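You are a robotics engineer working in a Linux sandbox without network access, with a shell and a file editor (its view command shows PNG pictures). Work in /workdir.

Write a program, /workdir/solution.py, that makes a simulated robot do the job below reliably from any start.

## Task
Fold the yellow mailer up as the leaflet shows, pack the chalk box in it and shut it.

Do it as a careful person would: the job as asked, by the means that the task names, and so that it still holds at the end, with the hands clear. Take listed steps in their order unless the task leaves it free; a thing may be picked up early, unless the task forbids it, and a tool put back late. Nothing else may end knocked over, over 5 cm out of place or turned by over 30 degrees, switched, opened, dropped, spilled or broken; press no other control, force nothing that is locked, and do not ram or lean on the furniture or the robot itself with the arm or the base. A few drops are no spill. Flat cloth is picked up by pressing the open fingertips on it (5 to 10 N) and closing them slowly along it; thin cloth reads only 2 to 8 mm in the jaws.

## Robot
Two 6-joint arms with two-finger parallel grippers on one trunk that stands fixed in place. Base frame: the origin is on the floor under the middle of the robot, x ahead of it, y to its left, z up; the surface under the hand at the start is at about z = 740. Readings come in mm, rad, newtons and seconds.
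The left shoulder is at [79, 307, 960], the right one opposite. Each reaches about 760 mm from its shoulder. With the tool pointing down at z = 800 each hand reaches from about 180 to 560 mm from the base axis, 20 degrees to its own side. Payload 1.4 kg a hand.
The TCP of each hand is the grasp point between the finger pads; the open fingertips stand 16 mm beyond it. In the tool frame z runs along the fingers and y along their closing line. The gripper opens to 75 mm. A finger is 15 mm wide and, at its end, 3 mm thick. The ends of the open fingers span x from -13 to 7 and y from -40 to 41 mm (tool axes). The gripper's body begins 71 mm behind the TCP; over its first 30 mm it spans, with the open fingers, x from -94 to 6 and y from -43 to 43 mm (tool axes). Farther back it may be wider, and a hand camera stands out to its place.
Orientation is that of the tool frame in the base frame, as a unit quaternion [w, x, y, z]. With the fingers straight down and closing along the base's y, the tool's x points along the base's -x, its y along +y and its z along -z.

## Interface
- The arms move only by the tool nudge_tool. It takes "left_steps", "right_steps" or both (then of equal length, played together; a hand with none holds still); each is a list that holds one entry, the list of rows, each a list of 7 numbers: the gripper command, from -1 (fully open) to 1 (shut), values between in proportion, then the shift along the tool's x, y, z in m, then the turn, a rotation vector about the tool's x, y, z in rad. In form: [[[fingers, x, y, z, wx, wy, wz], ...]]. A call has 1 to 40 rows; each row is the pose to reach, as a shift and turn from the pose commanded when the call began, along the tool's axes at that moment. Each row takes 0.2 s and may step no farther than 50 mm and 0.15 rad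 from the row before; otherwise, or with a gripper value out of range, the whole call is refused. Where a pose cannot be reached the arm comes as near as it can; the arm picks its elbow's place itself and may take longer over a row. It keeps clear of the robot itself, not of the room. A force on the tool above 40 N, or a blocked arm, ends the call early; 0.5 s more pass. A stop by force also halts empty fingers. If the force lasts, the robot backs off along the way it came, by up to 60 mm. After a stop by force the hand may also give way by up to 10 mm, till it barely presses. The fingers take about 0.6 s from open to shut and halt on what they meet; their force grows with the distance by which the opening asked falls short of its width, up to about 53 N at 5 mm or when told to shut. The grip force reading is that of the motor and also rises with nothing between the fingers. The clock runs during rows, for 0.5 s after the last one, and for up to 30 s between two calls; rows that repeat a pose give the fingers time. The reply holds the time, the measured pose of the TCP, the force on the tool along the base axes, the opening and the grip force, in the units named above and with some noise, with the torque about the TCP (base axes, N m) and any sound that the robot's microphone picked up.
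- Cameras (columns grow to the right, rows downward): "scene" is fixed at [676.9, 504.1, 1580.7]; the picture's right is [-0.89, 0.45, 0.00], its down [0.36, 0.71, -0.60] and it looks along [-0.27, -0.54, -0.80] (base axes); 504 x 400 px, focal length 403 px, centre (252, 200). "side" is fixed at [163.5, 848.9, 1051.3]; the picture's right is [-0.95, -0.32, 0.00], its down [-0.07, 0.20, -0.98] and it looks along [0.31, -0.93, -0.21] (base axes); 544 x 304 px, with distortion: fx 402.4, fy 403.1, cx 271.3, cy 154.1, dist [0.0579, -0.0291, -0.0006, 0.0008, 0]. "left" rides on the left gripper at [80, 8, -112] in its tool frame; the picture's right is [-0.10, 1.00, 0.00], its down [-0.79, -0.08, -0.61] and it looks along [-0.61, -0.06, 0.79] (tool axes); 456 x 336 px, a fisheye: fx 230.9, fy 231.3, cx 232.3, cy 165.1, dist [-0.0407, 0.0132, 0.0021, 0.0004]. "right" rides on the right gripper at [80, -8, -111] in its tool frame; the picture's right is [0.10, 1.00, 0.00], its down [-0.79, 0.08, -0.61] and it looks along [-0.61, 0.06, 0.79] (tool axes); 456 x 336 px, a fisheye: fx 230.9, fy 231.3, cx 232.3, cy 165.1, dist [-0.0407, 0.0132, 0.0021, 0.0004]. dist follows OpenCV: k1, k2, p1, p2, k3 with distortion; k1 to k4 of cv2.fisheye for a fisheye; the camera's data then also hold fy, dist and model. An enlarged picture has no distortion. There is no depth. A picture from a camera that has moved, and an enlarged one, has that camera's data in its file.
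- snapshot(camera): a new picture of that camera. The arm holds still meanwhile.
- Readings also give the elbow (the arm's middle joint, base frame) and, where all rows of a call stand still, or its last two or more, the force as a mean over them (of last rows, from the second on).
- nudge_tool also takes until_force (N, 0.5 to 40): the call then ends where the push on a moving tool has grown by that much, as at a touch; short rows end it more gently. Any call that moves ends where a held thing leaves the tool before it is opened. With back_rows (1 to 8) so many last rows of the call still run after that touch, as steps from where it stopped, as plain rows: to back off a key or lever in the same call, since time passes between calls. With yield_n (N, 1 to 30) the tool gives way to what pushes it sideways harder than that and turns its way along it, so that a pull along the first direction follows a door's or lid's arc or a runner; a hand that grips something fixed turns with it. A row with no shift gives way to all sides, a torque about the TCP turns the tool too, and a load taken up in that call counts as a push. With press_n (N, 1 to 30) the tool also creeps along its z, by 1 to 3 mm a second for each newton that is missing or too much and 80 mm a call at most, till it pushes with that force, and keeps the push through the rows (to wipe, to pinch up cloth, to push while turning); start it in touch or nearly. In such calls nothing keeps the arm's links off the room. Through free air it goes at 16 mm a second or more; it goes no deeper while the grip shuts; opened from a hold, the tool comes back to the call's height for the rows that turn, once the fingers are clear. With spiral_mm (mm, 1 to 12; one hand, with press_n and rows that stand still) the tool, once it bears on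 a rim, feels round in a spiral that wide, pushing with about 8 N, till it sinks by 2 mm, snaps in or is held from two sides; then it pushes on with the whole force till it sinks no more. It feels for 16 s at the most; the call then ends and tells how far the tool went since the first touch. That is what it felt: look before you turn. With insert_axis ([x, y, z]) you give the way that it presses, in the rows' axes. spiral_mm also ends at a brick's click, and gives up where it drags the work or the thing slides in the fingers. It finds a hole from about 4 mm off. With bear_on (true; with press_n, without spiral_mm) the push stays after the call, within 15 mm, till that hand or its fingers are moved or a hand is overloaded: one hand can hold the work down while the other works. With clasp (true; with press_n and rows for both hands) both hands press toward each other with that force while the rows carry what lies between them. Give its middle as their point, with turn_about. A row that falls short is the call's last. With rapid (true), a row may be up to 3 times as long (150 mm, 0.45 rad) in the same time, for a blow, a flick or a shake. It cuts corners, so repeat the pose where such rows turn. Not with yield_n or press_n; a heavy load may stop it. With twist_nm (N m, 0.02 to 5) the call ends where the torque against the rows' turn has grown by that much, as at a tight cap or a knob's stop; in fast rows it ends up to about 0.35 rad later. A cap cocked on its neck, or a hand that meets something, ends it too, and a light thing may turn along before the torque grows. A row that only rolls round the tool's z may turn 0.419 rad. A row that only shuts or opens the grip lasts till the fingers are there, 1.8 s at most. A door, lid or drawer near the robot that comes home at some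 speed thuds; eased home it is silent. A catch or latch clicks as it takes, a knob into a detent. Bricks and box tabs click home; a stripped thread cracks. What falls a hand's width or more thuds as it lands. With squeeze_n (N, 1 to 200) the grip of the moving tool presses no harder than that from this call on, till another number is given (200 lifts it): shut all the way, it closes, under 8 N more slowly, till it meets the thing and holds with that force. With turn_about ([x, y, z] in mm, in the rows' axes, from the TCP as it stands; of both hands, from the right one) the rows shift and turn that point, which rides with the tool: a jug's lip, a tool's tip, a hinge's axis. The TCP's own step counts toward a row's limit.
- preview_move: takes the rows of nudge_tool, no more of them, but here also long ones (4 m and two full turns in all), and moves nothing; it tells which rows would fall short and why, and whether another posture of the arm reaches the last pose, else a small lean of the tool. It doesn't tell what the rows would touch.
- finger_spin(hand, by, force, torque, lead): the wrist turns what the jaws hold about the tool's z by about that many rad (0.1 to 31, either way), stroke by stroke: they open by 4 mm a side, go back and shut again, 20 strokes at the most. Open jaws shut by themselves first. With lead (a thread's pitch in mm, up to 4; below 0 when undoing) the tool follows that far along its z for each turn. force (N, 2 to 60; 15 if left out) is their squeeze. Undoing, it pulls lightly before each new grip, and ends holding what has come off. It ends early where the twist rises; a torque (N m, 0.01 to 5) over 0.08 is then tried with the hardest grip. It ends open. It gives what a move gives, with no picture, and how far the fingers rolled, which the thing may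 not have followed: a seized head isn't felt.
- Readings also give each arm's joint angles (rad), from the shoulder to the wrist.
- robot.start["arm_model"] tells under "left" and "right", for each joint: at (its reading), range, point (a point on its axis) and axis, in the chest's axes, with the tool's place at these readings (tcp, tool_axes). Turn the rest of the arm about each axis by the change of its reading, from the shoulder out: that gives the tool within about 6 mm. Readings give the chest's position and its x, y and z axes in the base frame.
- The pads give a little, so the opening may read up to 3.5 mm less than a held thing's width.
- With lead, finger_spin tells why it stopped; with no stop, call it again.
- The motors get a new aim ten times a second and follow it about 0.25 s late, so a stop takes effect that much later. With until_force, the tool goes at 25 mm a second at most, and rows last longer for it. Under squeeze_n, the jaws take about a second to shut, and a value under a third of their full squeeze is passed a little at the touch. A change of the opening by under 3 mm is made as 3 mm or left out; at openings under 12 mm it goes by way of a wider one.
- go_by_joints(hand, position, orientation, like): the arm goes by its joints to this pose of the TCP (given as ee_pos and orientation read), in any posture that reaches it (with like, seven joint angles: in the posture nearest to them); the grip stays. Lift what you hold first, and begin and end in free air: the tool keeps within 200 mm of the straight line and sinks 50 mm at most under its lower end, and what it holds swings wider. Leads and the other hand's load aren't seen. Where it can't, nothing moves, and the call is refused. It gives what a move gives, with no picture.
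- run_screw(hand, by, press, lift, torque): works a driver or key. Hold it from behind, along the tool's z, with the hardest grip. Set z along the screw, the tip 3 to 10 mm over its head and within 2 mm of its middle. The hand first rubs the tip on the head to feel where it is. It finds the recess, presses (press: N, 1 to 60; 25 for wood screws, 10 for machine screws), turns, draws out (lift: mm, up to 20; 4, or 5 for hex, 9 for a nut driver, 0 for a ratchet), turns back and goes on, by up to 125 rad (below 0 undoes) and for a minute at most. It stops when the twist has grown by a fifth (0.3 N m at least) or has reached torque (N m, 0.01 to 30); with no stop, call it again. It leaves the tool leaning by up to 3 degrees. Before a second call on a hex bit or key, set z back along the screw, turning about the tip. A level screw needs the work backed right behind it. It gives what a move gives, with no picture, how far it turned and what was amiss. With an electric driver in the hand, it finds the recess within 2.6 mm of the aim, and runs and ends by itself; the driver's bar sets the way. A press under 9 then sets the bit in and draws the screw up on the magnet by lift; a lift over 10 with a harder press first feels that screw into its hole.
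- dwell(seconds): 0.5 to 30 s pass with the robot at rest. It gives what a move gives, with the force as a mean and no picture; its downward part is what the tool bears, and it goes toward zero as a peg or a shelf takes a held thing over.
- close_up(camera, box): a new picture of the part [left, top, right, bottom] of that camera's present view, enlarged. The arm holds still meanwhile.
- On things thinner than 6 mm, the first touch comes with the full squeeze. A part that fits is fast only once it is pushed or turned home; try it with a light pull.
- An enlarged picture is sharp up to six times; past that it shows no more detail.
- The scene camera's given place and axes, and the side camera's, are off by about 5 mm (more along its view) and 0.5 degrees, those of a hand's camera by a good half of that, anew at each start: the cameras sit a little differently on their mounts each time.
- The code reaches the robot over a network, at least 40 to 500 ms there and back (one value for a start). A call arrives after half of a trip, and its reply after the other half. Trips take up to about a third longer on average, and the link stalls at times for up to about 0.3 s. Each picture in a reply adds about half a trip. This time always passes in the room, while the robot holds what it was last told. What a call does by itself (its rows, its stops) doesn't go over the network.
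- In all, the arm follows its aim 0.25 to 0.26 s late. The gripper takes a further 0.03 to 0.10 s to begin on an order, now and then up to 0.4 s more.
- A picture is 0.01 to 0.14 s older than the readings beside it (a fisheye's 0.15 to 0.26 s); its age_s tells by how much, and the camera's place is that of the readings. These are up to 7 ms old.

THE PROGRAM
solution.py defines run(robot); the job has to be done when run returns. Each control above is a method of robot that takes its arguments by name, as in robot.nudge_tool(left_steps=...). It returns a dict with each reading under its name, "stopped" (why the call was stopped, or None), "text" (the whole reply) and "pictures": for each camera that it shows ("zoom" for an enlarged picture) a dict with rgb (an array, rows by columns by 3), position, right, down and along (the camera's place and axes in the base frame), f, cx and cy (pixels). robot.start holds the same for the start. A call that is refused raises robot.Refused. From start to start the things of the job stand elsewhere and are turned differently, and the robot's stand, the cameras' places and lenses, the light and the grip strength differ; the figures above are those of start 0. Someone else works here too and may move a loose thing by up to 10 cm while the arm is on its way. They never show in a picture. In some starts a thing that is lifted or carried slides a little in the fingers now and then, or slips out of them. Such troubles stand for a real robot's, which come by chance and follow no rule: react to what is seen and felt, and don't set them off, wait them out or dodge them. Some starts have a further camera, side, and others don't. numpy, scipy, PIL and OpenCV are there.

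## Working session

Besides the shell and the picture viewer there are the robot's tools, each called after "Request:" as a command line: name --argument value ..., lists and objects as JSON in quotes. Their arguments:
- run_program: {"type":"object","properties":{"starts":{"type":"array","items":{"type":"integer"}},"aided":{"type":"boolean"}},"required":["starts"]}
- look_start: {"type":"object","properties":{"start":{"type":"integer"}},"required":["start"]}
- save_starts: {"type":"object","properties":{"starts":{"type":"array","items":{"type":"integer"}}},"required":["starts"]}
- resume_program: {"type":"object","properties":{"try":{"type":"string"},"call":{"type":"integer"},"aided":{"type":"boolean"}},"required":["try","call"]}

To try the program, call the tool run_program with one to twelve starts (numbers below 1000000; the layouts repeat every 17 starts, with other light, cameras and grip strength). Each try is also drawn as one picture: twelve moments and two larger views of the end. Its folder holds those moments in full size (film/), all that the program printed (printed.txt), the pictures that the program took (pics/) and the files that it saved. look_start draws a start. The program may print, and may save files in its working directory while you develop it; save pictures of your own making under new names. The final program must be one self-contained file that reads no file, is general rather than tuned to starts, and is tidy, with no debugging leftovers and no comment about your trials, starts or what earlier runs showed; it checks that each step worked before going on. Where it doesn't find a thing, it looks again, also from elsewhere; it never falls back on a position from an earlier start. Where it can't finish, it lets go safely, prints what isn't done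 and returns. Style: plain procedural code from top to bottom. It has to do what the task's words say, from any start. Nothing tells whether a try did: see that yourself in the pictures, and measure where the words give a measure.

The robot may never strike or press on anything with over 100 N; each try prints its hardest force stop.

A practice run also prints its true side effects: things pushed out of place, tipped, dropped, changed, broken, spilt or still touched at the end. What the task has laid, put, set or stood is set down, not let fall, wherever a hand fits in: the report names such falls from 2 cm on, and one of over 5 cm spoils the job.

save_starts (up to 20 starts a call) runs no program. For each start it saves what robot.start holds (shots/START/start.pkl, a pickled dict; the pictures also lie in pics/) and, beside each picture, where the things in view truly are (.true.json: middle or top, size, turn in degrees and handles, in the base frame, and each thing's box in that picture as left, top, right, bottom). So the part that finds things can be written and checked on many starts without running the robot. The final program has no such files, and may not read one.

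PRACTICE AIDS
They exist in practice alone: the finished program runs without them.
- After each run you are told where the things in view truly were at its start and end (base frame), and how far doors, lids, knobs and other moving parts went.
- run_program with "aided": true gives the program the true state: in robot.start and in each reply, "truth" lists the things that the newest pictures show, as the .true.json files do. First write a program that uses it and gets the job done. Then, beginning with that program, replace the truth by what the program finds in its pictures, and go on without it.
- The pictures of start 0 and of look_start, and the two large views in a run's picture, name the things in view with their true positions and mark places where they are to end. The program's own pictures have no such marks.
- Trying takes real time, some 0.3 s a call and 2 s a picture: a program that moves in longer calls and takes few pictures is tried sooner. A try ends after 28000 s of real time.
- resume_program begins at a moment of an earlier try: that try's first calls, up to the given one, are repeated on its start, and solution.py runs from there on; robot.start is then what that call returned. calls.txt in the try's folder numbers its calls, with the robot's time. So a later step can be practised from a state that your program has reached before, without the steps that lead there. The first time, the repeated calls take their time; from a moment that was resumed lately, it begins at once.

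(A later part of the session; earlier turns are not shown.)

```bash
cd /workdir && cat src/base0.py src/model0.py src/arm1.py
```

```text
import numpy as np, cv2, pickle, time, re
from scipy.spatial.transform import Rotation as Rot
from scipy.optimize import least_squares
np.set_printoptions(precision=1,suppress=True,linewidth=200)
TABLE=740.
HANDS=('left','right')
DOWN=np.diag([-1.,1,-1])
def unit(v):
    v=np.asarray(v,float);return v/np.linalg.norm(v)
def rotv(w): return cv2.Rodrigues(np.asarray(w,float))[0]
def rot(axis,deg): return rotv(unit(axis)*np.radians(deg))
def Rx(d): return rot([1,0,0],d)
def Ry(d): return rot([0,1,0],d)
def Rz(d): return rot([0,0,1],d)
def logR(R): return Rot.from_matrix(R).as_rotvec()
def pose(p=(0,0,0),R=np.eye(3)):
    T=np.eye(4);T[:3,:3]=R;T[:3,3]=p;return T
def inv(T): return pose(-T[:3,:3].T@T[:3,3],T[:3,:3].T)
def tf(T,P): return np.asarray(P,float)@T[:3,:3].T+T[:3,3]
def about(point,R): return pose(np.asarray(point,float)-R@point,R)
def q2R(q): return Rot.from_quat([q[1],q[2],q[3],q[0]]).as_matrix()
def read_pose(r,h): return pose(r[h+'_ee_pos'],q2R(r[h+'_orientation']))
def fk(model,q,frames=False):
    T=np.eye(4);ax=[];pt=[]
    for i in (0,1,3,4,5,6):
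        a=unit(model['axis'][i]);p=np.array(model['point'][i])+[0,0,960]
        ax.append(T[:3,:3]@a);pt.append(tf(T,p))
        T=T@about(p,rotv(a*(q[i]-model['at'][i])))
    U,_,Vt=np.linalg.svd(np.array(model['tool_axes']).T)
    T=T@pose(np.array(model['tcp'])+[0,0,960],U@Vt)
    return (T,np.array(ax),np.array(pt)) if frames else T
JI=[0,1,3,4,5,6]
def jac(model,q):
    T,ax,pt=fk(model,q,True)
    return T,np.vstack([np.cross(ax,T[:3,3]-pt).T,ax.T])
def ik(model,T,q0,iters=40):
    q=np.array(q0,float);rg=np.array(model['range']);W=np.array([1,1,1,200,200,200.])
    for _ in range(iters):
        F,J=jac(model,q)
        e=np.r_[T[:3,3]-F[:3,3],logR(T[:3,:3]@F[:3,:3].T)]*W
        if np.linalg.norm(e)<.05: break
        J=J*W[:,None];d=np.linalg.solve(J.T@J+25*np.eye(6),J.T@e)
        q[JI]+=d*min(1,.4/np.abs(d).max());q=np.clip(q,rg[:,0],rg[:,1])
    return q,np.linalg.norm(e)
def cam_pose(c):
    U,_,Vt=np.linalg.svd(np.array([c['right'],c['down'],c['along']]).T)
    return pose(c['position'],U@Vt)
def project(c,X):
    x,y,z=X[...,0],X[...,1],X[...,2]
    f=c['f'];fy=c.get('fy',f);m=c.get('model')
    if m=='fisheye':
        r=np.hypot(x,y)+1e-9;th=np.arctan2(r,z);k=c['dist'];t2=th*th
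        td=th*(1+t2*(k[0]+t2*(k[1]+t2*(k[2]+t2*k[3]))))
        a,b,ok=td*x/r,td*y/r,th<1.05
    else:
        ok=z>1;z=np.maximum(z,1);a=x/z;b=y/z
        if m=='radial':
            k=c['dist'];r2=a*a+b*b;g=1+k[0]*r2+k[1]*r2**2+k[4]*r2**3;ok=ok&(r2<1)
            a,b=a*g+2*k[2]*a*b+k[3]*(r2+2*a*a),b*g+k[2]*(r2+2*b*b)+2*k[3]*a*b
    uv=np.stack([c['cx']+f*a-.5,c['cy']+fy*b-.5],-1);h,w=c['rgb'].shape[:2]
    return uv,ok&(uv[...,0]>1)&(uv[...,0]<w-2)&(uv[...,1]>1)&(uv[...,1]<h-2)
def truth_mailer(things):
    LOC={'back wall':([82,0],[56,0]),'front wall':([-81.7,0],[-56,0]),'lid':([162.8,0],[107.9,0]),'tuck flap':([240.8,0],[217.8,0])}
    for n,s in (('left',1),('right',-1)):
        LOC.update({n+' back ear':([80.4,117.7*s],[82.5,93.35*s]),n+' front ear':([-80.4,117.8*s],[-82.5,93.35*s]),n+' inner wall':([0,178.1*s],[0,152.6*s]),n+' outer wall':([0,121.9*s],[0,95.7*s]),n+' wall top':([0,150.3*s],[0,147.8*s]),n+' lid wing':([164.9,106.8*s],[162,87.5*s])})
    T={t['name']:t for t in things};m=T['yellow mailer'];A=[[0,0]];B=[m['centre'][:2]]
    flat=all(abs(t.get('now',0))<2 for n,t in T.items() if n.startswith('yellow'))
    for n,(c,p) in LOC.items():
        t=T.get('yellow mailer '+n)
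        if t and flat: A+=[c,p];B+=[t['centre'][:2],t['pivot'][:2]]
        elif t and ('outer' in n or n in('back wall','front wall')): A+=[p];B+=[t['pivot'][:2]]
    A=np.array(A,float);B=np.array(B,float)
    if len(A)<3: return pose([*m['centre'][:2],TABLE],Rz(m['yaw']+90))
    a=A-A.mean(0);b=B-B.mean(0);th=np.degrees(np.arctan2((a[:,0]*b[:,1]-a[:,1]*b[:,0]).sum(),(a*b).sum()))
    R=Rz(th);return pose([*(B.mean(0)-R[:2,:2]@A.mean(0)),TABLE],R)
def swing(axis,a,b):
    a=a-axis*(a@axis);b=b-axis*(b@axis)
    return np.arctan2(axis@np.cross(a,b),a@b)
def ik(model,T,q0=None):
    if 'home' not in model:
        T0,ax,pt=fk(model,model['at'],True);model['home']=(inv(T0),ax,pt,pt[5]+ax[5]*((pt[4]-pt[5])@ax[5]))
    I0,ax,pt,W0=model['home'];n=ax[1];G=T@I0
    t1=swing(ax[0],np.cross(n,[0,0,1]),tf(G,W0)-pt[0])
    G=about(pt[0],rotv(-t1*ax[0]))@G;z=G[:3,:3]@ax[5]
    level=np.cross(n,ax[4]);level*=np.sign(level@ax[5])
    t5=swing(ax[4],ax[5],n*(z@n)+level*np.sqrt(max(0,1-(z@n)**2)))
    pitch=swing(n,level,z)
    t6=logR((rotv(n*pitch)@rotv(ax[4]*t5)).T@G[:3,:3])@ax[5]
    flat=lambda v:v-n*(v@n)
    reach=flat(tf(G,W0)-rotv(n*pitch)@(W0-pt[3])-pt[1]);a=flat(pt[2]-pt[1]);b=flat(pt[3]-pt[2])
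    c=(reach@reach-a@a-b@b)/(2*np.linalg.norm(a)*np.linalg.norm(b));bend=swing(n,a,b)
    t3=np.sign(bend)*np.arccos(np.clip(c,-1,1))-bend
    t2=swing(n,a+rotv(n*t3)@b,reach)
    q=np.array(model['at'],float);q[JI]+=[t1,t2,t3,pitch-t2-t3,t5,t6];q[6]=(q[6]+np.pi)%(2*np.pi)-np.pi
    rg=np.array(model['range'])[JI];spare=np.minimum(q[JI]-rg[:,0],rg[:,1]-q[JI]).min()
    return q,(-1-abs(c) if abs(c)>1 else spare)
CARD=1.6
def mirror(P,su=1,sv=1): return [(u*su,v*sv) for u,v in P]
def both(half): return half+mirror(half,1,-1)[::-1]
def build_panels():
    P={}
    def add(name,parent,point,axis,outline): P[name]=dict(parent=parent,point=np.array([*point,CARD/2]),axis=np.array([*axis,0.]),outline=np.array(outline,float))
    add('floor',None,(0,0),(1,0),both([(-56,95.6),(56,95.6)]))
    notch=[(-107.2,10.5),(-101.8,9.1),(-98,5.2),(-96.7,0)]
    add('front','floor',(-56,0),(0,1),both([(-56,93.1),(-107.2,93.1)]+notch))
    add('back','floor',(56,0),(0,-1),both([(56,93.1),(107.9,93.1)]))
    add('lid','back',(107.9,0),(0,-1),both([(107.9,87.2),(217.6,87.2)]))
    add('flap','lid',(217.6,0),(0,-1),both([(217.6,82.6),(241,82.6),(249.6,80.9),(256.9,76),(261.8,68.7),(263.5,60)]))
    ear=[(57.8,93.3),(58.5,140.6),(62.2,143.8),(90.2,143.8),(104.3,118.8),(106.2,93.3)]
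    for n,s in (('left',1),('right',-1)):
        add(n+' front ear','front',(0,93.3*s),(s,0),mirror(ear,-1,s))
        add(n+' back ear','back',(0,93.3*s),(s,0),mirror(ear,1,s))
        add(n+' outer','floor',(0,95.6*s),(s,0),mirror([(-56,95.6),(-56,147.2),(56,147.2),(56,95.6)],1,s))
        add(n+' top',n+' outer',(0,147.7*s),(s,0),mirror([(-53.3,147.2),(-53.2,152.6),(53.2,152.6),(53.3,147.2)],1,s))
        add(n+' inner',n+' top',(0,152.6*s),(s,0),mirror([(-53.2,152.6),(-50.6,201.2),(-39.5,201.2),(-38,202.8),(-21.5,202.8),(-20,201.2),(20,201.2),(21.5,202.8),(38,202.8),(39.5,201.2),(50.6,201.2),(53.2,152.6)],1,s))
        add(n+' wing','lid',(0,87.4*s),(s,0),mirror([(110,87.2),(112,96),(117.3,104.7),(124,111.3),(132,117.5),(156,130.1),(196.6,130.1),(212,87.2)],1,s))
    return P
PANELS=build_panels()
def panel_frames(M,ang):
    F={}
    for n,p in PANELS.items():
        F[n]=M if p['parent'] is None else F[p['parent']]@about(p['point'],rotv(p['axis']*np.radians(ang.get(n,0))))
    return F
def outline_samples(P,step=4.):
    area=np.sum(P[:,0]*np.roll(P[:,1],-1)-P[:,1]*np.roll(P[:,0],-1));pts=[];tan=[]
    for a,b in zip(P,np.roll(P,-1,0)):
        L=np.linalg.norm(b-a)
        if L<1e-6: continue
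        n=max(1,int(round(L/step)))
        for k in range(n): pts.append(a+(b-a)*(k+.5)/n);tan.append((b-a)/L*np.sign(area))
    return np.array(pts),np.array(tan)
for p in PANELS.values():
    p['pts'],t=outline_samples(p['outline']);p['tan']=t;p['out']=np.c_[t[:,1],-t[:,0]]
def lift(P,z): return np.c_[P,np.full(len(P),z)]
def yellowness(rgb):
    f=rgb.astype('f4');return (f[...,0]+f[...,1])/2-f[...,2]
def sample(img,uv): return cv2.remap(img,uv[...,0].astype('f4'),uv[...,1].astype('f4'),cv2.INTER_LINEAR,borderMode=cv2.BORDER_REPLICATE)
def draw_model(c,C,M,ang,scale=2):
    im=cv2.resize(c['rgb'],None,fx=scale,fy=scale,interpolation=cv2.INTER_CUBIC);F=panel_frames(M,ang)
    for n,p in PANELS.items():
        uv,ok=project(c,tf(inv(C)@F[n],lift(p['pts'],CARD)))
        for x,y in uv[ok]: cv2.circle(im,(int((x+.5)*scale),int((y+.5)*scale)),1,(255,0,0),-1)
    return im
def grav(model,q):
    T,ax,pt=fk(model,q,True)
    coms=[(pt[1]+pt[2])/2,(pt[2]+pt[3])/2,(pt[3]+pt[4])/2,(pt[4]+pt[5])/2,tf(T,[-40,0,-85])];m=[1.47,.98,.47,.4,.65]
    tau=np.zeros(6)
    for k,(c,mm) in enumerate(zip(coms,m)):
        d=c-pt[:k+2];tau[:k+2]+=-9.81*mm/1000*(ax[:k+2,0]*d[:,1]-ax[:k+2,1]*d[:,0])
    return tau
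S={}
def arm_error(h,q,x=None):
    x=S['cal'][h] if x is None else x;model=S['model'][h]
    q2=np.array(q,float);q2[JI]+=np.radians(x[:6]+x[12:18]*grav(model,q))
    B=about([60,300 if h=='left' else -300,920],rotv(np.radians(x[21:24])))@pose(x[18:21])
    return B@fk(model,q2)@inv(fk(model,q))
def hand(h):
    r=S['r'];q=np.array(r[h+'_joint angles']);F,J=jac(S['model'][h],q)
    torque=J[:3].T@r[h+'_ft_force']/1000+J[3:].T@r[h+'_torque'];bent=q.copy()
    bent[JI]+=FLEX*(torque-np.clip(torque,-FRICTION,FRICTION))
    return arm_error(h,q)@fk(S['model'][h],bent)@inv(F)@read_pose(r,h)
FRICTION=np.array([.5,.7,.7,.35,.12,.1])
def to_read(h,T):
    Tr=T
    for _ in range(2):
        q,e=ik(S['model'][h],Tr);Tr=inv(arm_error(h,q))@T
    return Tr,e
def mix(A,B,t):
    return pose(A[:3,3]+t*(B[:3,3]-A[:3,3]),A[:3,:3]@rotv(t*logR(A[:3,:3].T@B[:3,:3])))
def gap(A,B): return np.linalg.norm(A[:3,3]-B[:3,3]),np.linalg.norm(logR(A[:3,:3].T@B[:3,:3]))
def log(*a): print(*a,file=S['log'],flush=True)
def keep(r):
    for k in r:
        if not k.startswith(('left','right','chest','clock','text','stopped','truth','pictures','taken')): log('KEY',k,r[k])
    if 'truth' in r: S['true'].update(angles(r['truth']));S['things']=r['truth']
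    if 'clock' in r: S['hist'][r['clock']]=pickle.dumps({k:S[k] for k in ('cmd','grip','M','ang','true','r0')});pickle.dump(S['hist'],open('hist.pkl','wb'))
def move(step=30,turn=.13,hold=1,grip=None,**kw):
    W={};G={};grip=grip or {}
    for h in HANDS:
        if h not in kw and h not in grip: continue
        P=kw.pop(h,None);g=grip.get(h,S['grip'][h]);worst=1;W[h]=[S['cmd'][h]]
        if P is None: W[h].append(S['cmd'][h])
        else:
            for T in ([P] if isinstance(P,np.ndarray) else P):
                Tr,e=to_read(h,T);W[h].append(Tr);worst=min(worst,e)
        if worst<0: log('UNREACH',h,round(worst,2));need(worst>-.2,'reach')
        G[h]=[S['grip'][h],*g] if np.ndim(g) else [g]*len(W[h])
    m=max(len(w) for w in W.values());rows={h:[] for h in W}
    for h in W: G[h]+=[G[h][-1]]*(m-len(G[h]));W[h]+=[W[h][-1]]*(m-len(W[h]))
    for i in range(1,m):
        n=int(max(max(gap(W[h][i-1],W[h][i])[0]/step,gap(W[h][i-1],W[h][i])[1]/turn) for h in W))+1
        for h in W: rows[h]+=[(mix(W[h][i-1],W[h][i],k/n),G[h][i-1]+(G[h][i]-G[h][i-1])*k/n) for k in range(1,n+1)]
    for h in W: rows[h]+=[rows[h][-1]]*hold
    return play(rows,**kw)
def between(A,B,step=30,turn=.13):
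    n=int(max(gap(A,B)[0]/step,gap(A,B)[1]/turn))+1
    return [mix(A,B,k/n) for k in range(1,n+1)]
def play(rows,carrying=False,**kw):
    heard=''
    while any(rows.values()):
        args={}
        for h in rows:
            I=inv(S['cmd'][h]);args[h+'_steps']=[[[float(v) for v in (np.clip(1-g/37.5,-1,1),*((I@T)[:3,3]/1000),*logR((I@T)[:3,:3]))] for T,g in rows[h][:40]]]
        r=S['r']=S['robot'].nudge_tool(**args,**kw);heard+=str(r.get('heard',''));done=min(40,len(rows[h]))
        if r['stopped']:
            log('STOP',r['stopped'][:100]);row=re.search(r'row (\d+)',r['stopped']);done=int(row[1]) if row else done
        for h in rows: S['cmd'][h],S['grip'][h]=rows[h][done-1]
        rows={h:rows[h][done:] for h in rows};wanted=dict(S['cmd'])
        for h in HANDS:
            if r['stopped'] or any(k.startswith(h+' hand') for k in r): S['cmd'][h]=read_pose(r,h)
            if any(k.startswith(h+' hand') for k in r): log('NOTE',h,[r[k][-80:] for k in r if k.startswith(h+' hand')])
        S['r0']={k:v for k,v in r.items() if k not in('pictures','text')};keep(r)
        if r['stopped']:
            need('40 N' not in r['stopped'],'force')
            if carrying or 'left the' not in r['stopped']: break
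            n=max(len(between(S['cmd'][h],wanted[h])) for h in HANDS);left=max(len(v) for v in rows.values())
            rows={h:[(mix(S['cmd'][h],wanted[h],k/n),S['grip'][h]) for k in range(1,n+1)]+rows.get(h,[(wanted[h],S['grip'][h])]*left) for h in HANDS}
    r['heard']=heard;return r
def need(ok,what):
    if not ok: log('FAILED',what);raise StopIteration
def wait(s):
    r=S['r']=S['robot'].dwell(seconds=float(s))
    if r['stopped']: log('STOP',r['stopped']);S['cmd']={h:read_pose(r,h) for h in HANDS}
    S['r0']={k:v for k,v in r.items() if k not in('pictures','text')};keep(r)
TIP=np.array([0,0,16.])
def tool(M,p,yaw=0,tilt=0,toward=0,point=TIP):
    a=np.radians(toward);R=rot([-np.sin(a),np.cos(a),0],tilt)@Rz(yaw)@DOWN
    return M@pose(np.asarray(p,float)-R@point,R)
def finger(y): return np.array([0,y,16.])
def angles(things):
    return {t['name'][14:]:t['now'] for t in things if 'now' in t and t['name'].startswith('yellow')}
def rep(tag,*hs,M=None,only=None):
    r=S['r'];M=S['M'] if M is None else M;o=[f"{r['clock']} {tag}"]
    for h in hs:
        H=inv(M)@hand(h);o.append(f"{h[0].upper()}{tf(H,TIP)} p{np.degrees(np.arctan2(-H[0,2],-H[2,2])):.0f} F{wrench(h,M)[0].round().astype(int)} my{wrench(h,M)[1][1]:.1f} op{r[h+'_opening']:.1f} g{r[h+'_grip_force']:.0f}")
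    t={k:v for k,v in S['true'].items() if abs(v-S['shown'].get(k,0))>1};S['shown'].update(t)
    o.append(' '.join(f"{''.join(w[0] for w in k.split()) if k!='tuck flap' else 'flap'}={v:.0f}" for k,v in sorted(t.items())))
    if any(t['name']=='yellow mailer' for t in S['things']):
        m=[t for t in S['things'] if t['name']=='yellow mailer'][0];D=inv(S['M'])@truth_mailer(S['things']);a=np.degrees(np.arctan2(D[1,0],D[0,0]))
        if np.hypot(*D[:2,3])>2 or abs(a)>1 or m['tilt']>1: o.append(f"M{D[:2,3]} {a:.0f} t{m['tilt']}")
    log(' | '.join(o))
def zoom(p,rad,cam='scene'):
    c=S['st']['pictures'][cam];X=tf(inv(cam_pose(c))@S['M'],np.array(p,float));uv,_=project(c,X);r=rad*c['f']/X[2];h,w=c['rgb'].shape[:2];a=w/h
    keep(S['robot'].close_up(camera=cam,box=[int(max(0,uv[0]-r*a)),int(max(0,uv[1]-r)),int(min(w,uv[0]+r*a)),int(min(h,uv[1]+r))]))
def snap(cam): keep(S['robot'].snapshot(camera=cam))
def look():
    snap('scene');S['M']=truth_mailer(S['things']);S['ang']=dict(S['true']);return S['M']
def begin(robot,cal):
    r=st=robot.start
    if st['clock']>0: st=pickle.load(open('/workdir/shots/0/start.pkl','rb'))
    S.update(robot=robot,st=st,r=r,model=st['arm_model'],cal=cal,log=open('log.txt','w'),hist={},true={},shown={},things=r.get('truth',[]),r0=None)
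    if r['clock']>0:
        import glob
        for f in sorted(glob.glob('/workdir/runs/*/hist.pkl'))[::-1]:
            H=pickle.load(open(f,'rb'));k=[t for t in H if abs(t-r['clock'])<.06]
            if k: S.update(pickle.loads(H[k[0]]));S['r']=S['r0'];S['shown']=dict(S['true']);log('resumed',f);break
        else: raise RuntimeError('no history')
    else: S.update(cmd={h:read_pose(r,h) for h in HANDS},grip={h:75. for h in HANDS},M=truth_mailer(r['truth']),ang={})
def settle(h,T,pt=TIP,w=(1,1,1),tol=.8,n=2):
    off=np.zeros(3)
    for _ in range(n):
        e=(tf(T,pt)-tf(hand(h),pt))*w
        if np.linalg.norm(e)<tol: break
        off+=e;move(**{h:pose(off)@T})
    return pose(off)
def cosd(a): return np.cos(np.radians(a))
def sind(a): return np.sin(np.radians(a))
def steps(a,b,d): return np.linspace(a,b,max(1,int(np.ceil(abs(b-a)/d)))+1)[1:]
HOME={'left':pose([300,330,980],DOWN),'right':pose([300,-330,980],DOWN)}
def rise(h,z=130,**kw):
    T=hand(h);move(**{h:pose([0,0,max(0,TABLE+z-tf(T,TIP)[2])])@T},hold=0,**kw)
def park(h): move(**{h:HOME[h]},step=45,hold=0)
CAL0={h:np.array(v) for h,v in {'left': [0.4553, -0.5772, -0.0988, -0.9299, 2.0517, 0.9173, 1.6521, 1.0008, -3.8629, -0.0924, 0.0155, -0.0708, -0.0, 0.0527, 0.0465, 0.5047, 0.6136, 0.2594, -3.7614, -3.6121, -1.0643, 0.1837, -0.558, -0.0126], 'right': [0.2749, -0.2823, -0.156, 1.6544, 0.2893, -1.7881, -1.3439, -0.2029, -0.7591, 0.0277, 0.0646, 0.0813, -0.0, 0.0439, 0.1165, 0.4939, 1.1606, 0.1124, 8.6986, 3.3726, -6.7242, -0.1862, -1.0245, 0.0077]}.items()}
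STIFF=np.array([80,80,80,10,10,10.])
FLEX=np.radians([0,.05,.09,.5,.8,0])
def loaded(h,T,force,at,moment=(0,0,0)):
    """The pose to command so that the hand, standing at T, bears on its surroundings with this force (at a point) and moment."""
    model=S['model'][h];q,_=ik(model,to_read(h,T)[0]);F,J=jac(model,q);force=np.asarray(force,float)
    torque=J[:3].T@force/1000+J[3:].T@(np.cross(at-T[:3,3],force)/1000+moment)
    q[JI]+=torque*(1/STIFF+FLEX)
    return fk(model,q)@inv(F)@T
def wrench(h,M):
    r=S['r'];f=np.array(r[h+'_ft_force']);t=np.array(r[h+'_torque'])
    return f@M[:3,:3],t@M[:3,:3]
SIDE={'left':1,'right':-1}
OTHER={'left':'right','right':'left'}
def aim(h,M,p,yaw=0,out=0,near=0,point=TIP):
    """Tool pose for one side of the mailer, written for the left side and mirrored for the right."""
    R=Rx(-out)@Ry(-near)@Rz(yaw)@DOWN;flip=np.diag([1,SIDE[h],1,1.])
    return M@flip@pose(np.asarray(p,float)-R@point,R)@flip
def shoulder(h): return np.array([79,307*SIDE[h],960.])
def aloft(h,T,z):
    """A pose over T's fingertips at this height, upright or leaning toward the shoulder as far as the wrist needs."""
    p=tf(T,TIP);p[2]=TABLE+z;axis=np.cross(T[:3,2],[0,0,-1])
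    upright=rotv(axis/max(np.linalg.norm(axis),1e-9)*np.arccos(np.clip(-T[2,2],-1,1)))@T[:3,:3]
    for lean in range(0,60,8):
        R=rot(np.cross([0,0,1],shoulder(h)-p),lean)@upright;A=pose(p-R@TIP,R)
        if ik(S['model'][h],A)[1]>.15: break
    return A
def travel(h,T,z,**kw):
    A,B=aloft(h,hand(h),z),aloft(h,T,z)
    move(**{h:[A,aloft(h,mix(A,B,.5),z),B,T]},step=45,turn=.145,**kw)
def trace(h,path,forces=None,grips=None,fix=None,limit=22,tag=None,E=None):
    """Follow the poses one by one, making up after each for how far the soft arm fell short."""
    fix=np.zeros(6) if fix is None else fix.copy()
    for k,T in enumerate(path):
        tip=tf(T,TIP);L=T if forces is None else loaded(h,T,forces[k],tip)
        move(**{h:pose(fix[:3])@about(tf(L,TIP),rotv(fix[3:]))@L},grip=None if grips is None else {h:[grips[k]]},step=9,turn=.12,hold=0)
        H=hand(h);e=np.r_[tip-tf(H,TIP),logR(T[:3,:3]@H[:3,:3].T)];fix+=.7*e
        fix[:3]*=min(1,limit/np.linalg.norm(fix[:3]));fix[3:]*=min(1,limit/200/np.linalg.norm(fix[3:]))
        if tag: snap('scene');R=(S['M'] if E is None else E)[:3,:3];rep(f'{tag} e{e[:3]@R} fix{(fix[:3]@R).round()}',h,M=E)
    return fix
```

```bash
cd /workdir && for f in src/st1.py src/st2.py src/st3.py src/st4.py src/st5.py src/e3.py; do echo "#### $f"; cat $f; done
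```

```text
#### src/st1.py
def azim(M): return np.degrees(np.arctan2(M[1,0],M[0,0]))
def flat(x,y,az): return pose([x,y,TABLE],Rz(az))
def on_card(p,margin=11):
    ring=np.array(p)+margin*np.array([[cosd(a),sind(a)] for a in range(0,360,45)])
    return all(any(cv2.pointPolygonTest(q['outline'].astype('f4'),(float(u),float(v)),True)>-1.5 for q in PANELS.values()) for u,v in ring)
def slide_blank(goal):
    M=S['M'];mid=azim(mix(M,goal,.5));lean={'left':90,'right':-90};P={}
    for h in HANDS:
        way=np.array([cosd(lean[h]-mid),sind(lean[h]-mid)]);P[h]=next(way*r for r in range(150,60,-5) if on_card(way*r))
    spot=lambda h,M:tf(M,[*P[h],CARD])
    at=lambda h,p:tool(np.eye(4),p,0,10,lean[h])
    move(**{h:[at(h,spot(h,M)+[0,0,z]) for z in (90,10)] for h in HANDS},grip={h:0 for h in HANDS},hold=0)
    move(**{h:loaded(h,at(h,spot(h,M)),[0,0,-7],spot(h,M)) for h in HANDS},step=8);rep('press',*HANDS)
    path={h:[] for h in HANDS}
    for t in steps(0,1,1/8):
        for h in HANDS:
            p=spot(h,mix(M,goal,t));d=unit(p-spot(h,mix(M,goal,t-.02)));path[h].append(loaded(h,at(h,p),3.5*d+[0,0,-7],p))
    move(**path,step=14);rep('slid',*HANDS,M=goal)
    move(**{h:[pose([0,0,z])@hand(h) for z in (6,90)] for h in HANDS},hold=0)
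def bring_blank(goal):
    n=int(abs(azim(goal)-azim(S['M']))/52)+1
    for k in range(n):
        slide_blank(mix(S['M'],goal,1/(n-k)));look()
def nip(h,E,reach,name,roll=33,yaw=-90,down=26,squeeze=9,stiff=1):
    """E: frame on the hinge, x pointing inward; reach: distance of the free edge"""
    a=S['ang'].get(name,0);op=74;d=op-reach*cosd(a)-5.5;s=1 if yaw<0 else -1;w=op/2
    G=lambda z,t:tool(E,[d,0,z],yaw,t,0,finger(s*w))
    def L(t,N,k):
        T=G(CARD,t);return loaded(h,o@T,E[:3,:3]@[N*max(t,0)/130,0,-N],tf(T,finger(s*w*k)),E[:3,1]*.006*stiff*max(t,0))
    move(**{h:[G(90,0),G(10+52*sind(a),0)]},grip={h:op},squeeze_n=200);o=settle(h,G(10+52*sind(a),0),finger(s*w),(1,1,0))
    move(**{h:[L(-1.2,0,0)]},step=5,hold=1);rep('down',h,M=E)
    move(**{h:[L(-1.2,8,0)]},step=5,hold=1);rep('touch',h,M=E)
    move(grip={h:op-6},hold=2);rep('seat',h,M=E);w-=3;d-=3
    move(**{h:L(-1.2,down,.1)},step=10);rep('press',h,M=E)
    move(grip={h:0},squeeze_n=squeeze);rep('shut',h,M=E);w1=S['r'][h+'_opening']/2;d-=w-w1;w=w1
    for t0,t1 in ((-1.2,roll*.6),(roll*.6,roll)):
        move(**{h:[L(t,down,1) for t in steps(t0,t1,4)]},hold=0,turn=.149);rep('roll',h,M=E)
        ok=S['r'][h+'_opening']>2*w-15
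        if not ok: break
    if ok: wait(3);ok=S['r'][h+'_opening']>2*w-15;rep('held',h,M=E)
    move(**{h:[L(roll/2,down,1),L(roll/2,0,1)] if ok else pose([0,0,3])@hand(h)},hold=0)
    move(grip={h:op},squeeze_n=200,**{h:pose([0,0,8])@hand(h)},hold=2)
    move(**{h:pose([0,0,70])@hand(h)},hold=0)
def lift_edge(h,F,reach,name,**kw):
    for _ in range(3):
        nip(h,S['M']@F,reach,name,**kw);look();rep('nipped')
        if S['ang'][name]+S['ang'].get(name.replace('inner wall','wall top'),0)*('inner' in name)>12: return
    need(0,'nip')
def spring(angle,rest): return .007*(angle-max(rest,.55*(angle-11)))
def side_nip(h,side):
    s=SIDE[side];lift_edge(h,pose([0,152.6*s,0],Rz(-90*s)),48.6,side+' inner wall',yaw=90*s,roll=42,stiff=.3,down=22,squeeze=8)
#### src/st2.py
def bear(h,T,force,at=None,off=np.eye(4)):
    at=tf(T,TIP) if at is None else at;force=np.asarray(force,float)
    move(**{h:[off@loaded(h,T,force*2/np.linalg.norm(force),at)]},step=6,hold=1)
    move(**{h:[off@loaded(h,T,force*k,at) for k in (.15,.3,1)]},step=12)
def polar(r,a): return np.array([r*cosd(a),0,r*sind(a)])
def outside(h,E,p,lean): return tool(E,p,-90*SIDE[h],lean,0)
def wall_frame(h,v): return S['M']@pose([56*SIDE[h],v,0],Rz(90-90*SIDE[h]))
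def press_down(h,E,x,lean,force,z=CARD+.7):
    at=lambda z:outside(h,E,[x,0,z],lean)
    move(**{h:[aloft(h,at(100),120),at(70),at(9)]},grip={h:0},squeeze_n=200);o=settle(h,at(9),tol=1.5,n=1)
    bear(h,at(z),[0,0,-force],off=o);rep('hold',h)
def lift_off(h):
    T=hand(h);back=pose([0,0,5])@T@pose([0,0,-75]);move(**{h:[pose([0,0,5])@T,back,aloft(h,back,130)]},hold=0)
def swing_wall(h,E,a0,a1,rest,fix=None,tag=None):
    A=steps(a0,a1,13);normal=lambda a:polar(1,a+90)
    path=[outside(h,E,polar(41,a)-3*normal(a),np.interp(a,[25,45,120,150],[57,62,38,22])) for a in A]
    return trace(h,path,[E[:3,:3]@normal(a)*max(0,spring(a,rest))/.045 for a in A],fix=fix,tag=tag,E=E)
def front_wall(goal=156):
    press_down('left',wall_frame('left',40),-48,30,23);look()
    E=wall_frame('right',-35);a=S['ang']['front wall'];G=lambda x,z:outside('right',E,[x,0,z],55)
    move(right=[aloft('right',G(80,0),120),G(75,50),G(62,6)],grip=dict(right=0),squeeze_n=200)
    fix=trace('right',[G(62,6),G(50,6),G(39,7)],tag='under',E=E)
    fix=swing_wall('right',E,a-4,goal,a,fix,'front');wait(15);rep('held',*HANDS)
    swing_wall('right',E,goal,70,88);lift_off('right');lift_off('left');park('left');look();rep('front wall')
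def back_wall(goal=156):
    press_down('right',wall_frame('right',-25),-50,22,23);look()
    E=wall_frame('left',20);edge=161.6+45.9*cosd(S['ang']['tuck flap']);G=lambda p,lean:outside('left',E,p,lean)
    move(left=[aloft('left',G([edge+20,0,0],55),120),G([edge+20,0,50],55),G([edge+12,0,5],55)],grip=dict(left=0),squeeze_n=200)
    move(left=G([edge-10,0,4],55),step=10,hold=0)
    flap=S['ang']['tuck flap'];spot=lambda b:G(polar(52,b)+polar(109.7,1.6*b)+polar(30,1.75*b+flap)-polar(3,1.75*b+flap+90),np.interp(b,[0,20],[56,62]))
    move(left=[spot(b) for b in steps(0,30,5)],step=25,hold=0);snap('scene');rep('lift',*HANDS,M=E)
    move(left=[spot(b) for b in steps(30,64,5)],step=25);wait(3);snap('scene');rep('lifted',*HANDS,M=E)
    move(left=[spot(b) for b in steps(64,22,7)]+[G([130,0,60],64)],step=30,hold=0);snap('scene');rep('rest',*HANDS,M=E)
    move(left=[G([75,0,24],64),G([42,0,16],63)],step=15);snap('scene');rep('in',*HANDS,M=E)
    fix=trace('left',[G([38,0,16],63)],tag='in',E=E)
    fix=swing_wall('left',E,28,122,30,fix,'back');fix=swing_wall('left',E,122,52,62)
    T=hand('right');move(right=[pose([0,0,5])@T,pose(S['M'][:3,:3]@[-14,0,70])@T],hold=0)
    move(right=pose(S['M'][:3,:3]@[-70,0,25])@hand('right'),hold=0);look();press_down('right',wall_frame('right',0),7,52,15,1.5);look();E=wall_frame('left',10)
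    fix=swing_wall('left',E,52,goal,62,fix,'back');wait(15);rep('held',*HANDS)
    swing_wall('left',E,goal,70,88);lift_off('left');lift_off('right');look();rep('back wall')
def nip_ends():
    park('right');lift_edge('left',pose([-56,40,0]),51.2,'front wall')
    lift_edge('left',pose([217.6,0,0],Rz(180)),45.9,'tuck flap',yaw=90,roll=30)
#### src/st3.py
def carry_box(h,goal):
    F=pose([-56,40*SIDE[h],0]);G=lambda M,z:tool(M@F,[0,0,z],-90*SIDE[h])
    M=S["M"];travel(h,G(M,75),235,grip={h:34},squeeze_n=200);move(**{h:G(M,26)},step=15)
    move(grip={h:0},hold=2);rep('pinch',h);need(S['r'][h+'_opening']>.6,'carry')
    move(**{h:[G(mix(M,goal,t),26) for t in steps(0,1,.1)]},step=15);settle(h,G(goal,26),n=1);S['M']=goal
    move(grip={h:34},hold=2);move(**{h:G(goal,130)},hold=0)
def hold_box(h,u=-15,v=50,force=22):
    M=S['M'];G=lambda z:aim(h,M,[u,v,z],0,15,25)
    move(**{h:[pose([-25,0,0])@G(130),G(60),G(10)]},grip={h:0},squeeze_n=200);o=settle(h,G(10),tol=2,n=1)
    bear(h,G(CARD+2),[0,0,-force],off=o);rep('hold',h)
def let_box_go(h):
    T=hand(h);move(**{h:[pose([0,0,4])@T,pose([-12,0,50])@T,pose([-30,0,130])@T]},hold=0)
def ear_pose(h,end,a,s=38,z=11):
    w=-1 if end=='front' else 1
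    if end=='front': lean=np.interp(a,[0,90,155],[72,76,84]),20,np.interp(a,[0,90,155],[24,6,-5]);lead=np.interp(a,[0,90,155],[4,6,4.5])
    else: lean=np.interp(a,[0,90,155],[55,68,72]),np.interp(a,[0,90,155],[30,27,22]),np.interp(a,[0,50,90,155],[6,12,22,36]);lead=np.interp(a,[0,90,155],[6,6,4])
    p=[w*(56-s*sind(a)+lead*cosd(a)),93.3+s*cosd(a)+lead*sind(a),z]
    return aim(h,S['M'],p,*lean),S['M'][:3,:3]@[-w*cosd(a),-SIDE[h]*sind(a),0]
def fold_ear(h,end,goal=155,seconds=8):
    name=f'{h} {end} ear';a0=S['ang'].get(name,0);T=ear_pose(h,end,a0-18)[0];away=S['M'][:3,:3]@[0,SIDE[h],0]
    move(**{h:[aloft(h,pose(away*60)@T,110),pose(away*35+[0,0,20])@T,T]},grip={h:0},squeeze_n=200)
    fix=trace(h,[ear_pose(h,end,a)[0] for a in steps(a0-18,goal,22)],limit=14);look();rep('ear',h,OTHER[h])
    wait(seconds)
    move(**{h:[ear_pose(h,end,a)[0] for a in steps(goal,62,10)]},hold=0);T=ear_pose(h,end,62)[0]
    move(**{h:[pose(away*25+[0,0,10])@T,aloft(h,pose(away*70)@T,110)]},hold=0);look();rep(name)
def ears(h):
    hold_box(OTHER[h]);look()
    for end in ('back','front'): fold_ear(h,end)
    let_box_go(OTHER[h])
#### src/st4.py
def side_wall(h,raised=False):
    M=S['M'];inward=M[:3,:3]@[0,-SIDE[h],0];down=np.array([0,0,-1.])
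    edge=152.6+48.6*cosd(S['ang'][h+' inner wall']+S['ang'].get(h+' wall top',0))
    G=lambda v,z,out,near=0,op=0:aim(h,M,[-18,v,z],0,out,near,finger(op/2))
    P=lambda r,b:(95.6+r*cosd(b),r*sind(b))
    def say(t): snap('scene');rep(t,*HANDS)
    T=G(97.5,14.5,68,15,40);ridge=tf(M,[-18,92*SIDE[h],55])
    def press(N): r=move(**{h:loaded(h,T,(inward*.25+down)*N,ridge)},step=8);say(f'press {N}');return r.get('heard','')
    if not raised:
        start=G(edge+12,5,55)
        move(**{h:[aloft(h,start,120),G(edge+25,50,55),start]},grip={h:0},squeeze_n=200);o=settle(h,start,tol=1.5,n=1)
        move(**{h:o@G(edge-10,4,55)},step=10,hold=0)
        move(**{h:[G(*P(r,b),l) for r,b,l in ((86,10,57),(84,27,60),(80,46,64),(44,46,66))]},step=15)
        B=steps(46,85,13)
        trace(h,[G(*P(42,b),np.interp(b,[46,85],[66,70]),np.interp(b,[46,85],[0,15])) for b in B],[inward*np.interp(b,[46,85],[.5,2]) for b in B])
        move(**{h:[G(98,42,70,15,op) for op in (14,28,40)]+[G(97.5,z,68,15,40) for z in (34,22)]},grip={h:[14,28,40]},step=8,hold=0);say('over')
        press(6);press(14)
    press(22);press(30);wait(6);say('held')
    move(**{h:[loaded(h,T,inward*3,ridge),loaded(h,G(97.5,40,66,15,40),inward*2,ridge)]},step=10,hold=0);say('up')
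    L=steps(66,0,11);move(**{h:[loaded(h,G(97.5,40,l,np.interp(l,[30,66],[25,15]),40),inward*1,ridge) for l in L]},step=10,hold=0);say('roll')
    move(**{h:G(97,22,0,25,40)},step=8,hold=0);say('down')
    ops=[32,24,16,8];r=move(**{h:[G(97,22,0,25,op) for op in ops]},grip={h:ops},step=2,hold=1);say('close')
    r=move(grip={h:0},hold=2);say('pinch')
    move(grip={h:0},squeeze_n=14,hold=2);U=hand(h);move(**{h:loaded(h,U,down*24,tf(U,TIP))},step=10);say('drag')
    move(**{h:hand(h)},step=10,hold=0);move(grip={h:30},squeeze_n=200,hold=2);move(**{h:pose([-30,0,100])@hand(h)},hold=0);look();rep(h+' side')
#### src/st5.py
def say(t,*hs): snap('scene');rep(t,*(hs or HANDS))
def chalk():
    t=[t for t in S['things'] if t['name']=='chalk box'][0];return flat(*t['centre'][:2],(t['yaw']+180)%180)
def pack_chalk(h='right'):
    C=chalk();M=S['M'];G=lambda F,z:tool(F,[0,0,z],0);B=M@pose([-8,0,0],Rz(90))
    move(**{h:[G(C,130),G(C,45)]},grip={h:75},squeeze_n=200);o=settle(h,G(C,45),n=1);move(**{h:o@G(C,6)},step=12)
    move(grip={h:0},squeeze_n=20);rep('grip',h)
    move(**{h:[G(C,90),G(pose([-12,-210,0])@B,95),G(B,95),G(B,70)]},carrying=True);o=settle(h,G(B,70),n=1)
    move(**{h:o@G(B,6)},step=12);say('set',h);move(grip={h:62},squeeze_n=200,hold=2);move(**{h:[o@G(B,80),G(pose([-30,0,0])@B,140)]},hold=0)
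def frames(**ang): return panel_frames(S['M'],{'back':S['ang']['back wall'],'lid':S['ang']['lid'],**ang})
def mirrored(h,F,T): flip=np.diag([1,SIDE[h],1,1.]);return F@flip@T@flip
def wing_grip(h,a,back=0,lean=50):
    R=np.array([[-sind(lean),cosd(lean),0],[0,0,-1],[-cosd(lean),-sind(lean),0]]).T
    return mirrored(h,frames(**{h+' wing':a})[h+' wing'],pose([178,112,.8],R)@pose([0,0,-16-back]))
def crease_wings(goal=100):
    move(**{h:[aloft(h,wing_grip(h,0,90),230),wing_grip(h,0,60),wing_grip(h,0)] for h in HANDS},grip={h:40 for h in HANDS},squeeze_n=200)
    move(grip={h:0 for h in HANDS},hold=2);say('pinch')
    move(**{h:[wing_grip(h,a) for a in steps(0,goal,8)] for h in HANDS},step=10,turn=.149);say('rolled');wait(4)
    move(**{h:[wing_grip(h,a) for a in steps(goal,50,8)] for h in HANDS},step=10,turn=.149,hold=0)
    move(grip={h:30 for h in HANDS},hold=2);move(**{h:wing_grip(h,50,70) for h in HANDS},hold=0);look();rep('wings')
def flap_grip(h,a,back=0):
    R=np.array([[0,1,0],[0,0,-1],[-1,0,0]]).T
    return mirrored(h,frames(flap=a)['flap'],pose([240,15,.8],R)@pose([0,0,-16-back]))
def over_flap(h,s,n,op):
    R=np.array([[0,1,0],[0,0,-1],[-1,0,0]]).T
    return mirrored(h,frames()['lid'],pose([217.6+s,15,n-op/2],R)@pose([0,0,-16]))
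def crease_flap(h,goal=105):
    a0=S['ang']['tuck flap'];park(OTHER[h])
    move(**{h:[flap_grip(h,a0,90),flap_grip(h,a0)]},grip={h:40},squeeze_n=200);move(grip={h:0},hold=2);say('pinch',h)
    L=lambda a:loaded(h,flap_grip(h,a),[0,0,-min(9,(a-a0)/4)],tf(frames()['flap'],[217.6,0,0]))
    move(**{h:[L(a) for a in steps(a0,goal,8)]},step=10,turn=.149);say('tilted',h);wait(3)
    move(**{h:[L(a) for a in steps(goal,65,8)]+[flap_grip(h,55)]},step=10,turn=.149,hold=0);move(grip={h:30},hold=2)
    move(**{h:[flap_grip(h,55,50),over_flap(h,65,30,44)]},grip={h:[30,44]},hold=0);look();rep('flap')
def flatten_flap(h):
    move(**{h:over_flap(h,28,28,44)},step=15);down=np.array([0,0,-1.])
    L=lambda T,N:loaded(h,T,down*N,tf(T,TIP))
    move(**{h:[L(over_flap(h,33*cosd(a)+2,33*sind(a),44),N) for a,N in ((60,1),(75,3),(90,5),(105,7),(120,8),(132,9))]},step=8);say('pushed',h)
    ops=[30,20,12];move(**{h:[L(over_flap(h,s,op-5,op),N) for s,op,N in zip((-26,-29,-30),ops,(7,4,0))]},grip={h:ops},step=4);say('closing',h)
    move(grip={h:0},hold=2);say('flat',h);wait(12)
    move(**{h:[over_flap(h,-28,24,34),over_flap(h,-10,36,46),over_flap(h,60,36,46)]},grip={h:[34,46]},step=10,hold=0);look();rep('flap')
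def wing_push(h,a,lid,r=27,s=80,off=0):
    p=tf(inv(S['M'])@frames(lid=lid,**{'left wing':a})['left wing'],[107.9+s,87.4+r,-2-off])
    return aim(h,S['M'],p,0,65,15)
def lower_lid(goal=62):
    l0=S['ang']['lid'];a0=min(S['ang'][h+' lid wing'] for h in HANDS);M=S['M']
    L=lambda h,a,l,N,V:loaded(h,wing_push(h,a,l),M[:3,:3]@[0,-SIDE[h]*N,-V],tf(wing_push(h,a,l),TIP))
    move(**{h:[aloft(h,wing_push(h,a0,l0,off=80),220),wing_push(h,a0,l0,off=40),wing_push(h,a0,l0,off=6)] for h in HANDS},grip={h:0 for h in HANDS})
    move(**{h:[L(h,a,l0,(a-a0)/15,0) for a in steps(a0,102,12)] for h in HANDS},step=8);say('wings in')
    for l1,l2 in ((l0,20),(20,40),(40,goal)):
        move(**{h:[L(h,102,l,3,1.5) for l in steps(l1,l2,5)] for h in HANDS},step=8);say(f'lid {l2}')
    move(**{h:wing_push(h,90,goal,off=50) for h in HANDS},step=15,hold=0);look();rep('lowered')
def shut_lid(h):
    park(OTHER[h]);l0=S['ang']['lid']
    G=lambda l,off=0:aim(h,S['M'],tf(inv(S['M'])@frames(lid=l)['lid'],[195,0,-1-off]),0,10,10)
    move(**{h:[aloft(h,hand(h),170),G(l0,60),G(l0,8)]},grip={h:0})
    L=lambda l,N:loaded(h,G(l),[0,0,-N],tf(G(l),TIP))
    move(**{h:[L(l,3) for l in steps(l0,78,5)]},step=6);say('78',h)
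    move(**{h:[L(l,4) for l in steps(78,93,5)]},step=6);say('93',h)
    move(**{h:L(93,15)},step=8);say('press',h);wait(15);move(**{h:[G(93),G(93,80)]},step=10);wait(3);look();rep('shut')
#### src/e3.py
def run(robot):
    begin(robot,CAL0);look()
    try: job()
    except StopIteration: pass
def job():
    let_box_go('right');park('left');move(right=pose([-35,0,0])@aim('right',S['M'],[0,250,140],0,15,10),hold=0);look();pack_chalk();look();crease_wings();crease_flap('right');flatten_flap('right');lower_lid();shut_lid('right')
```

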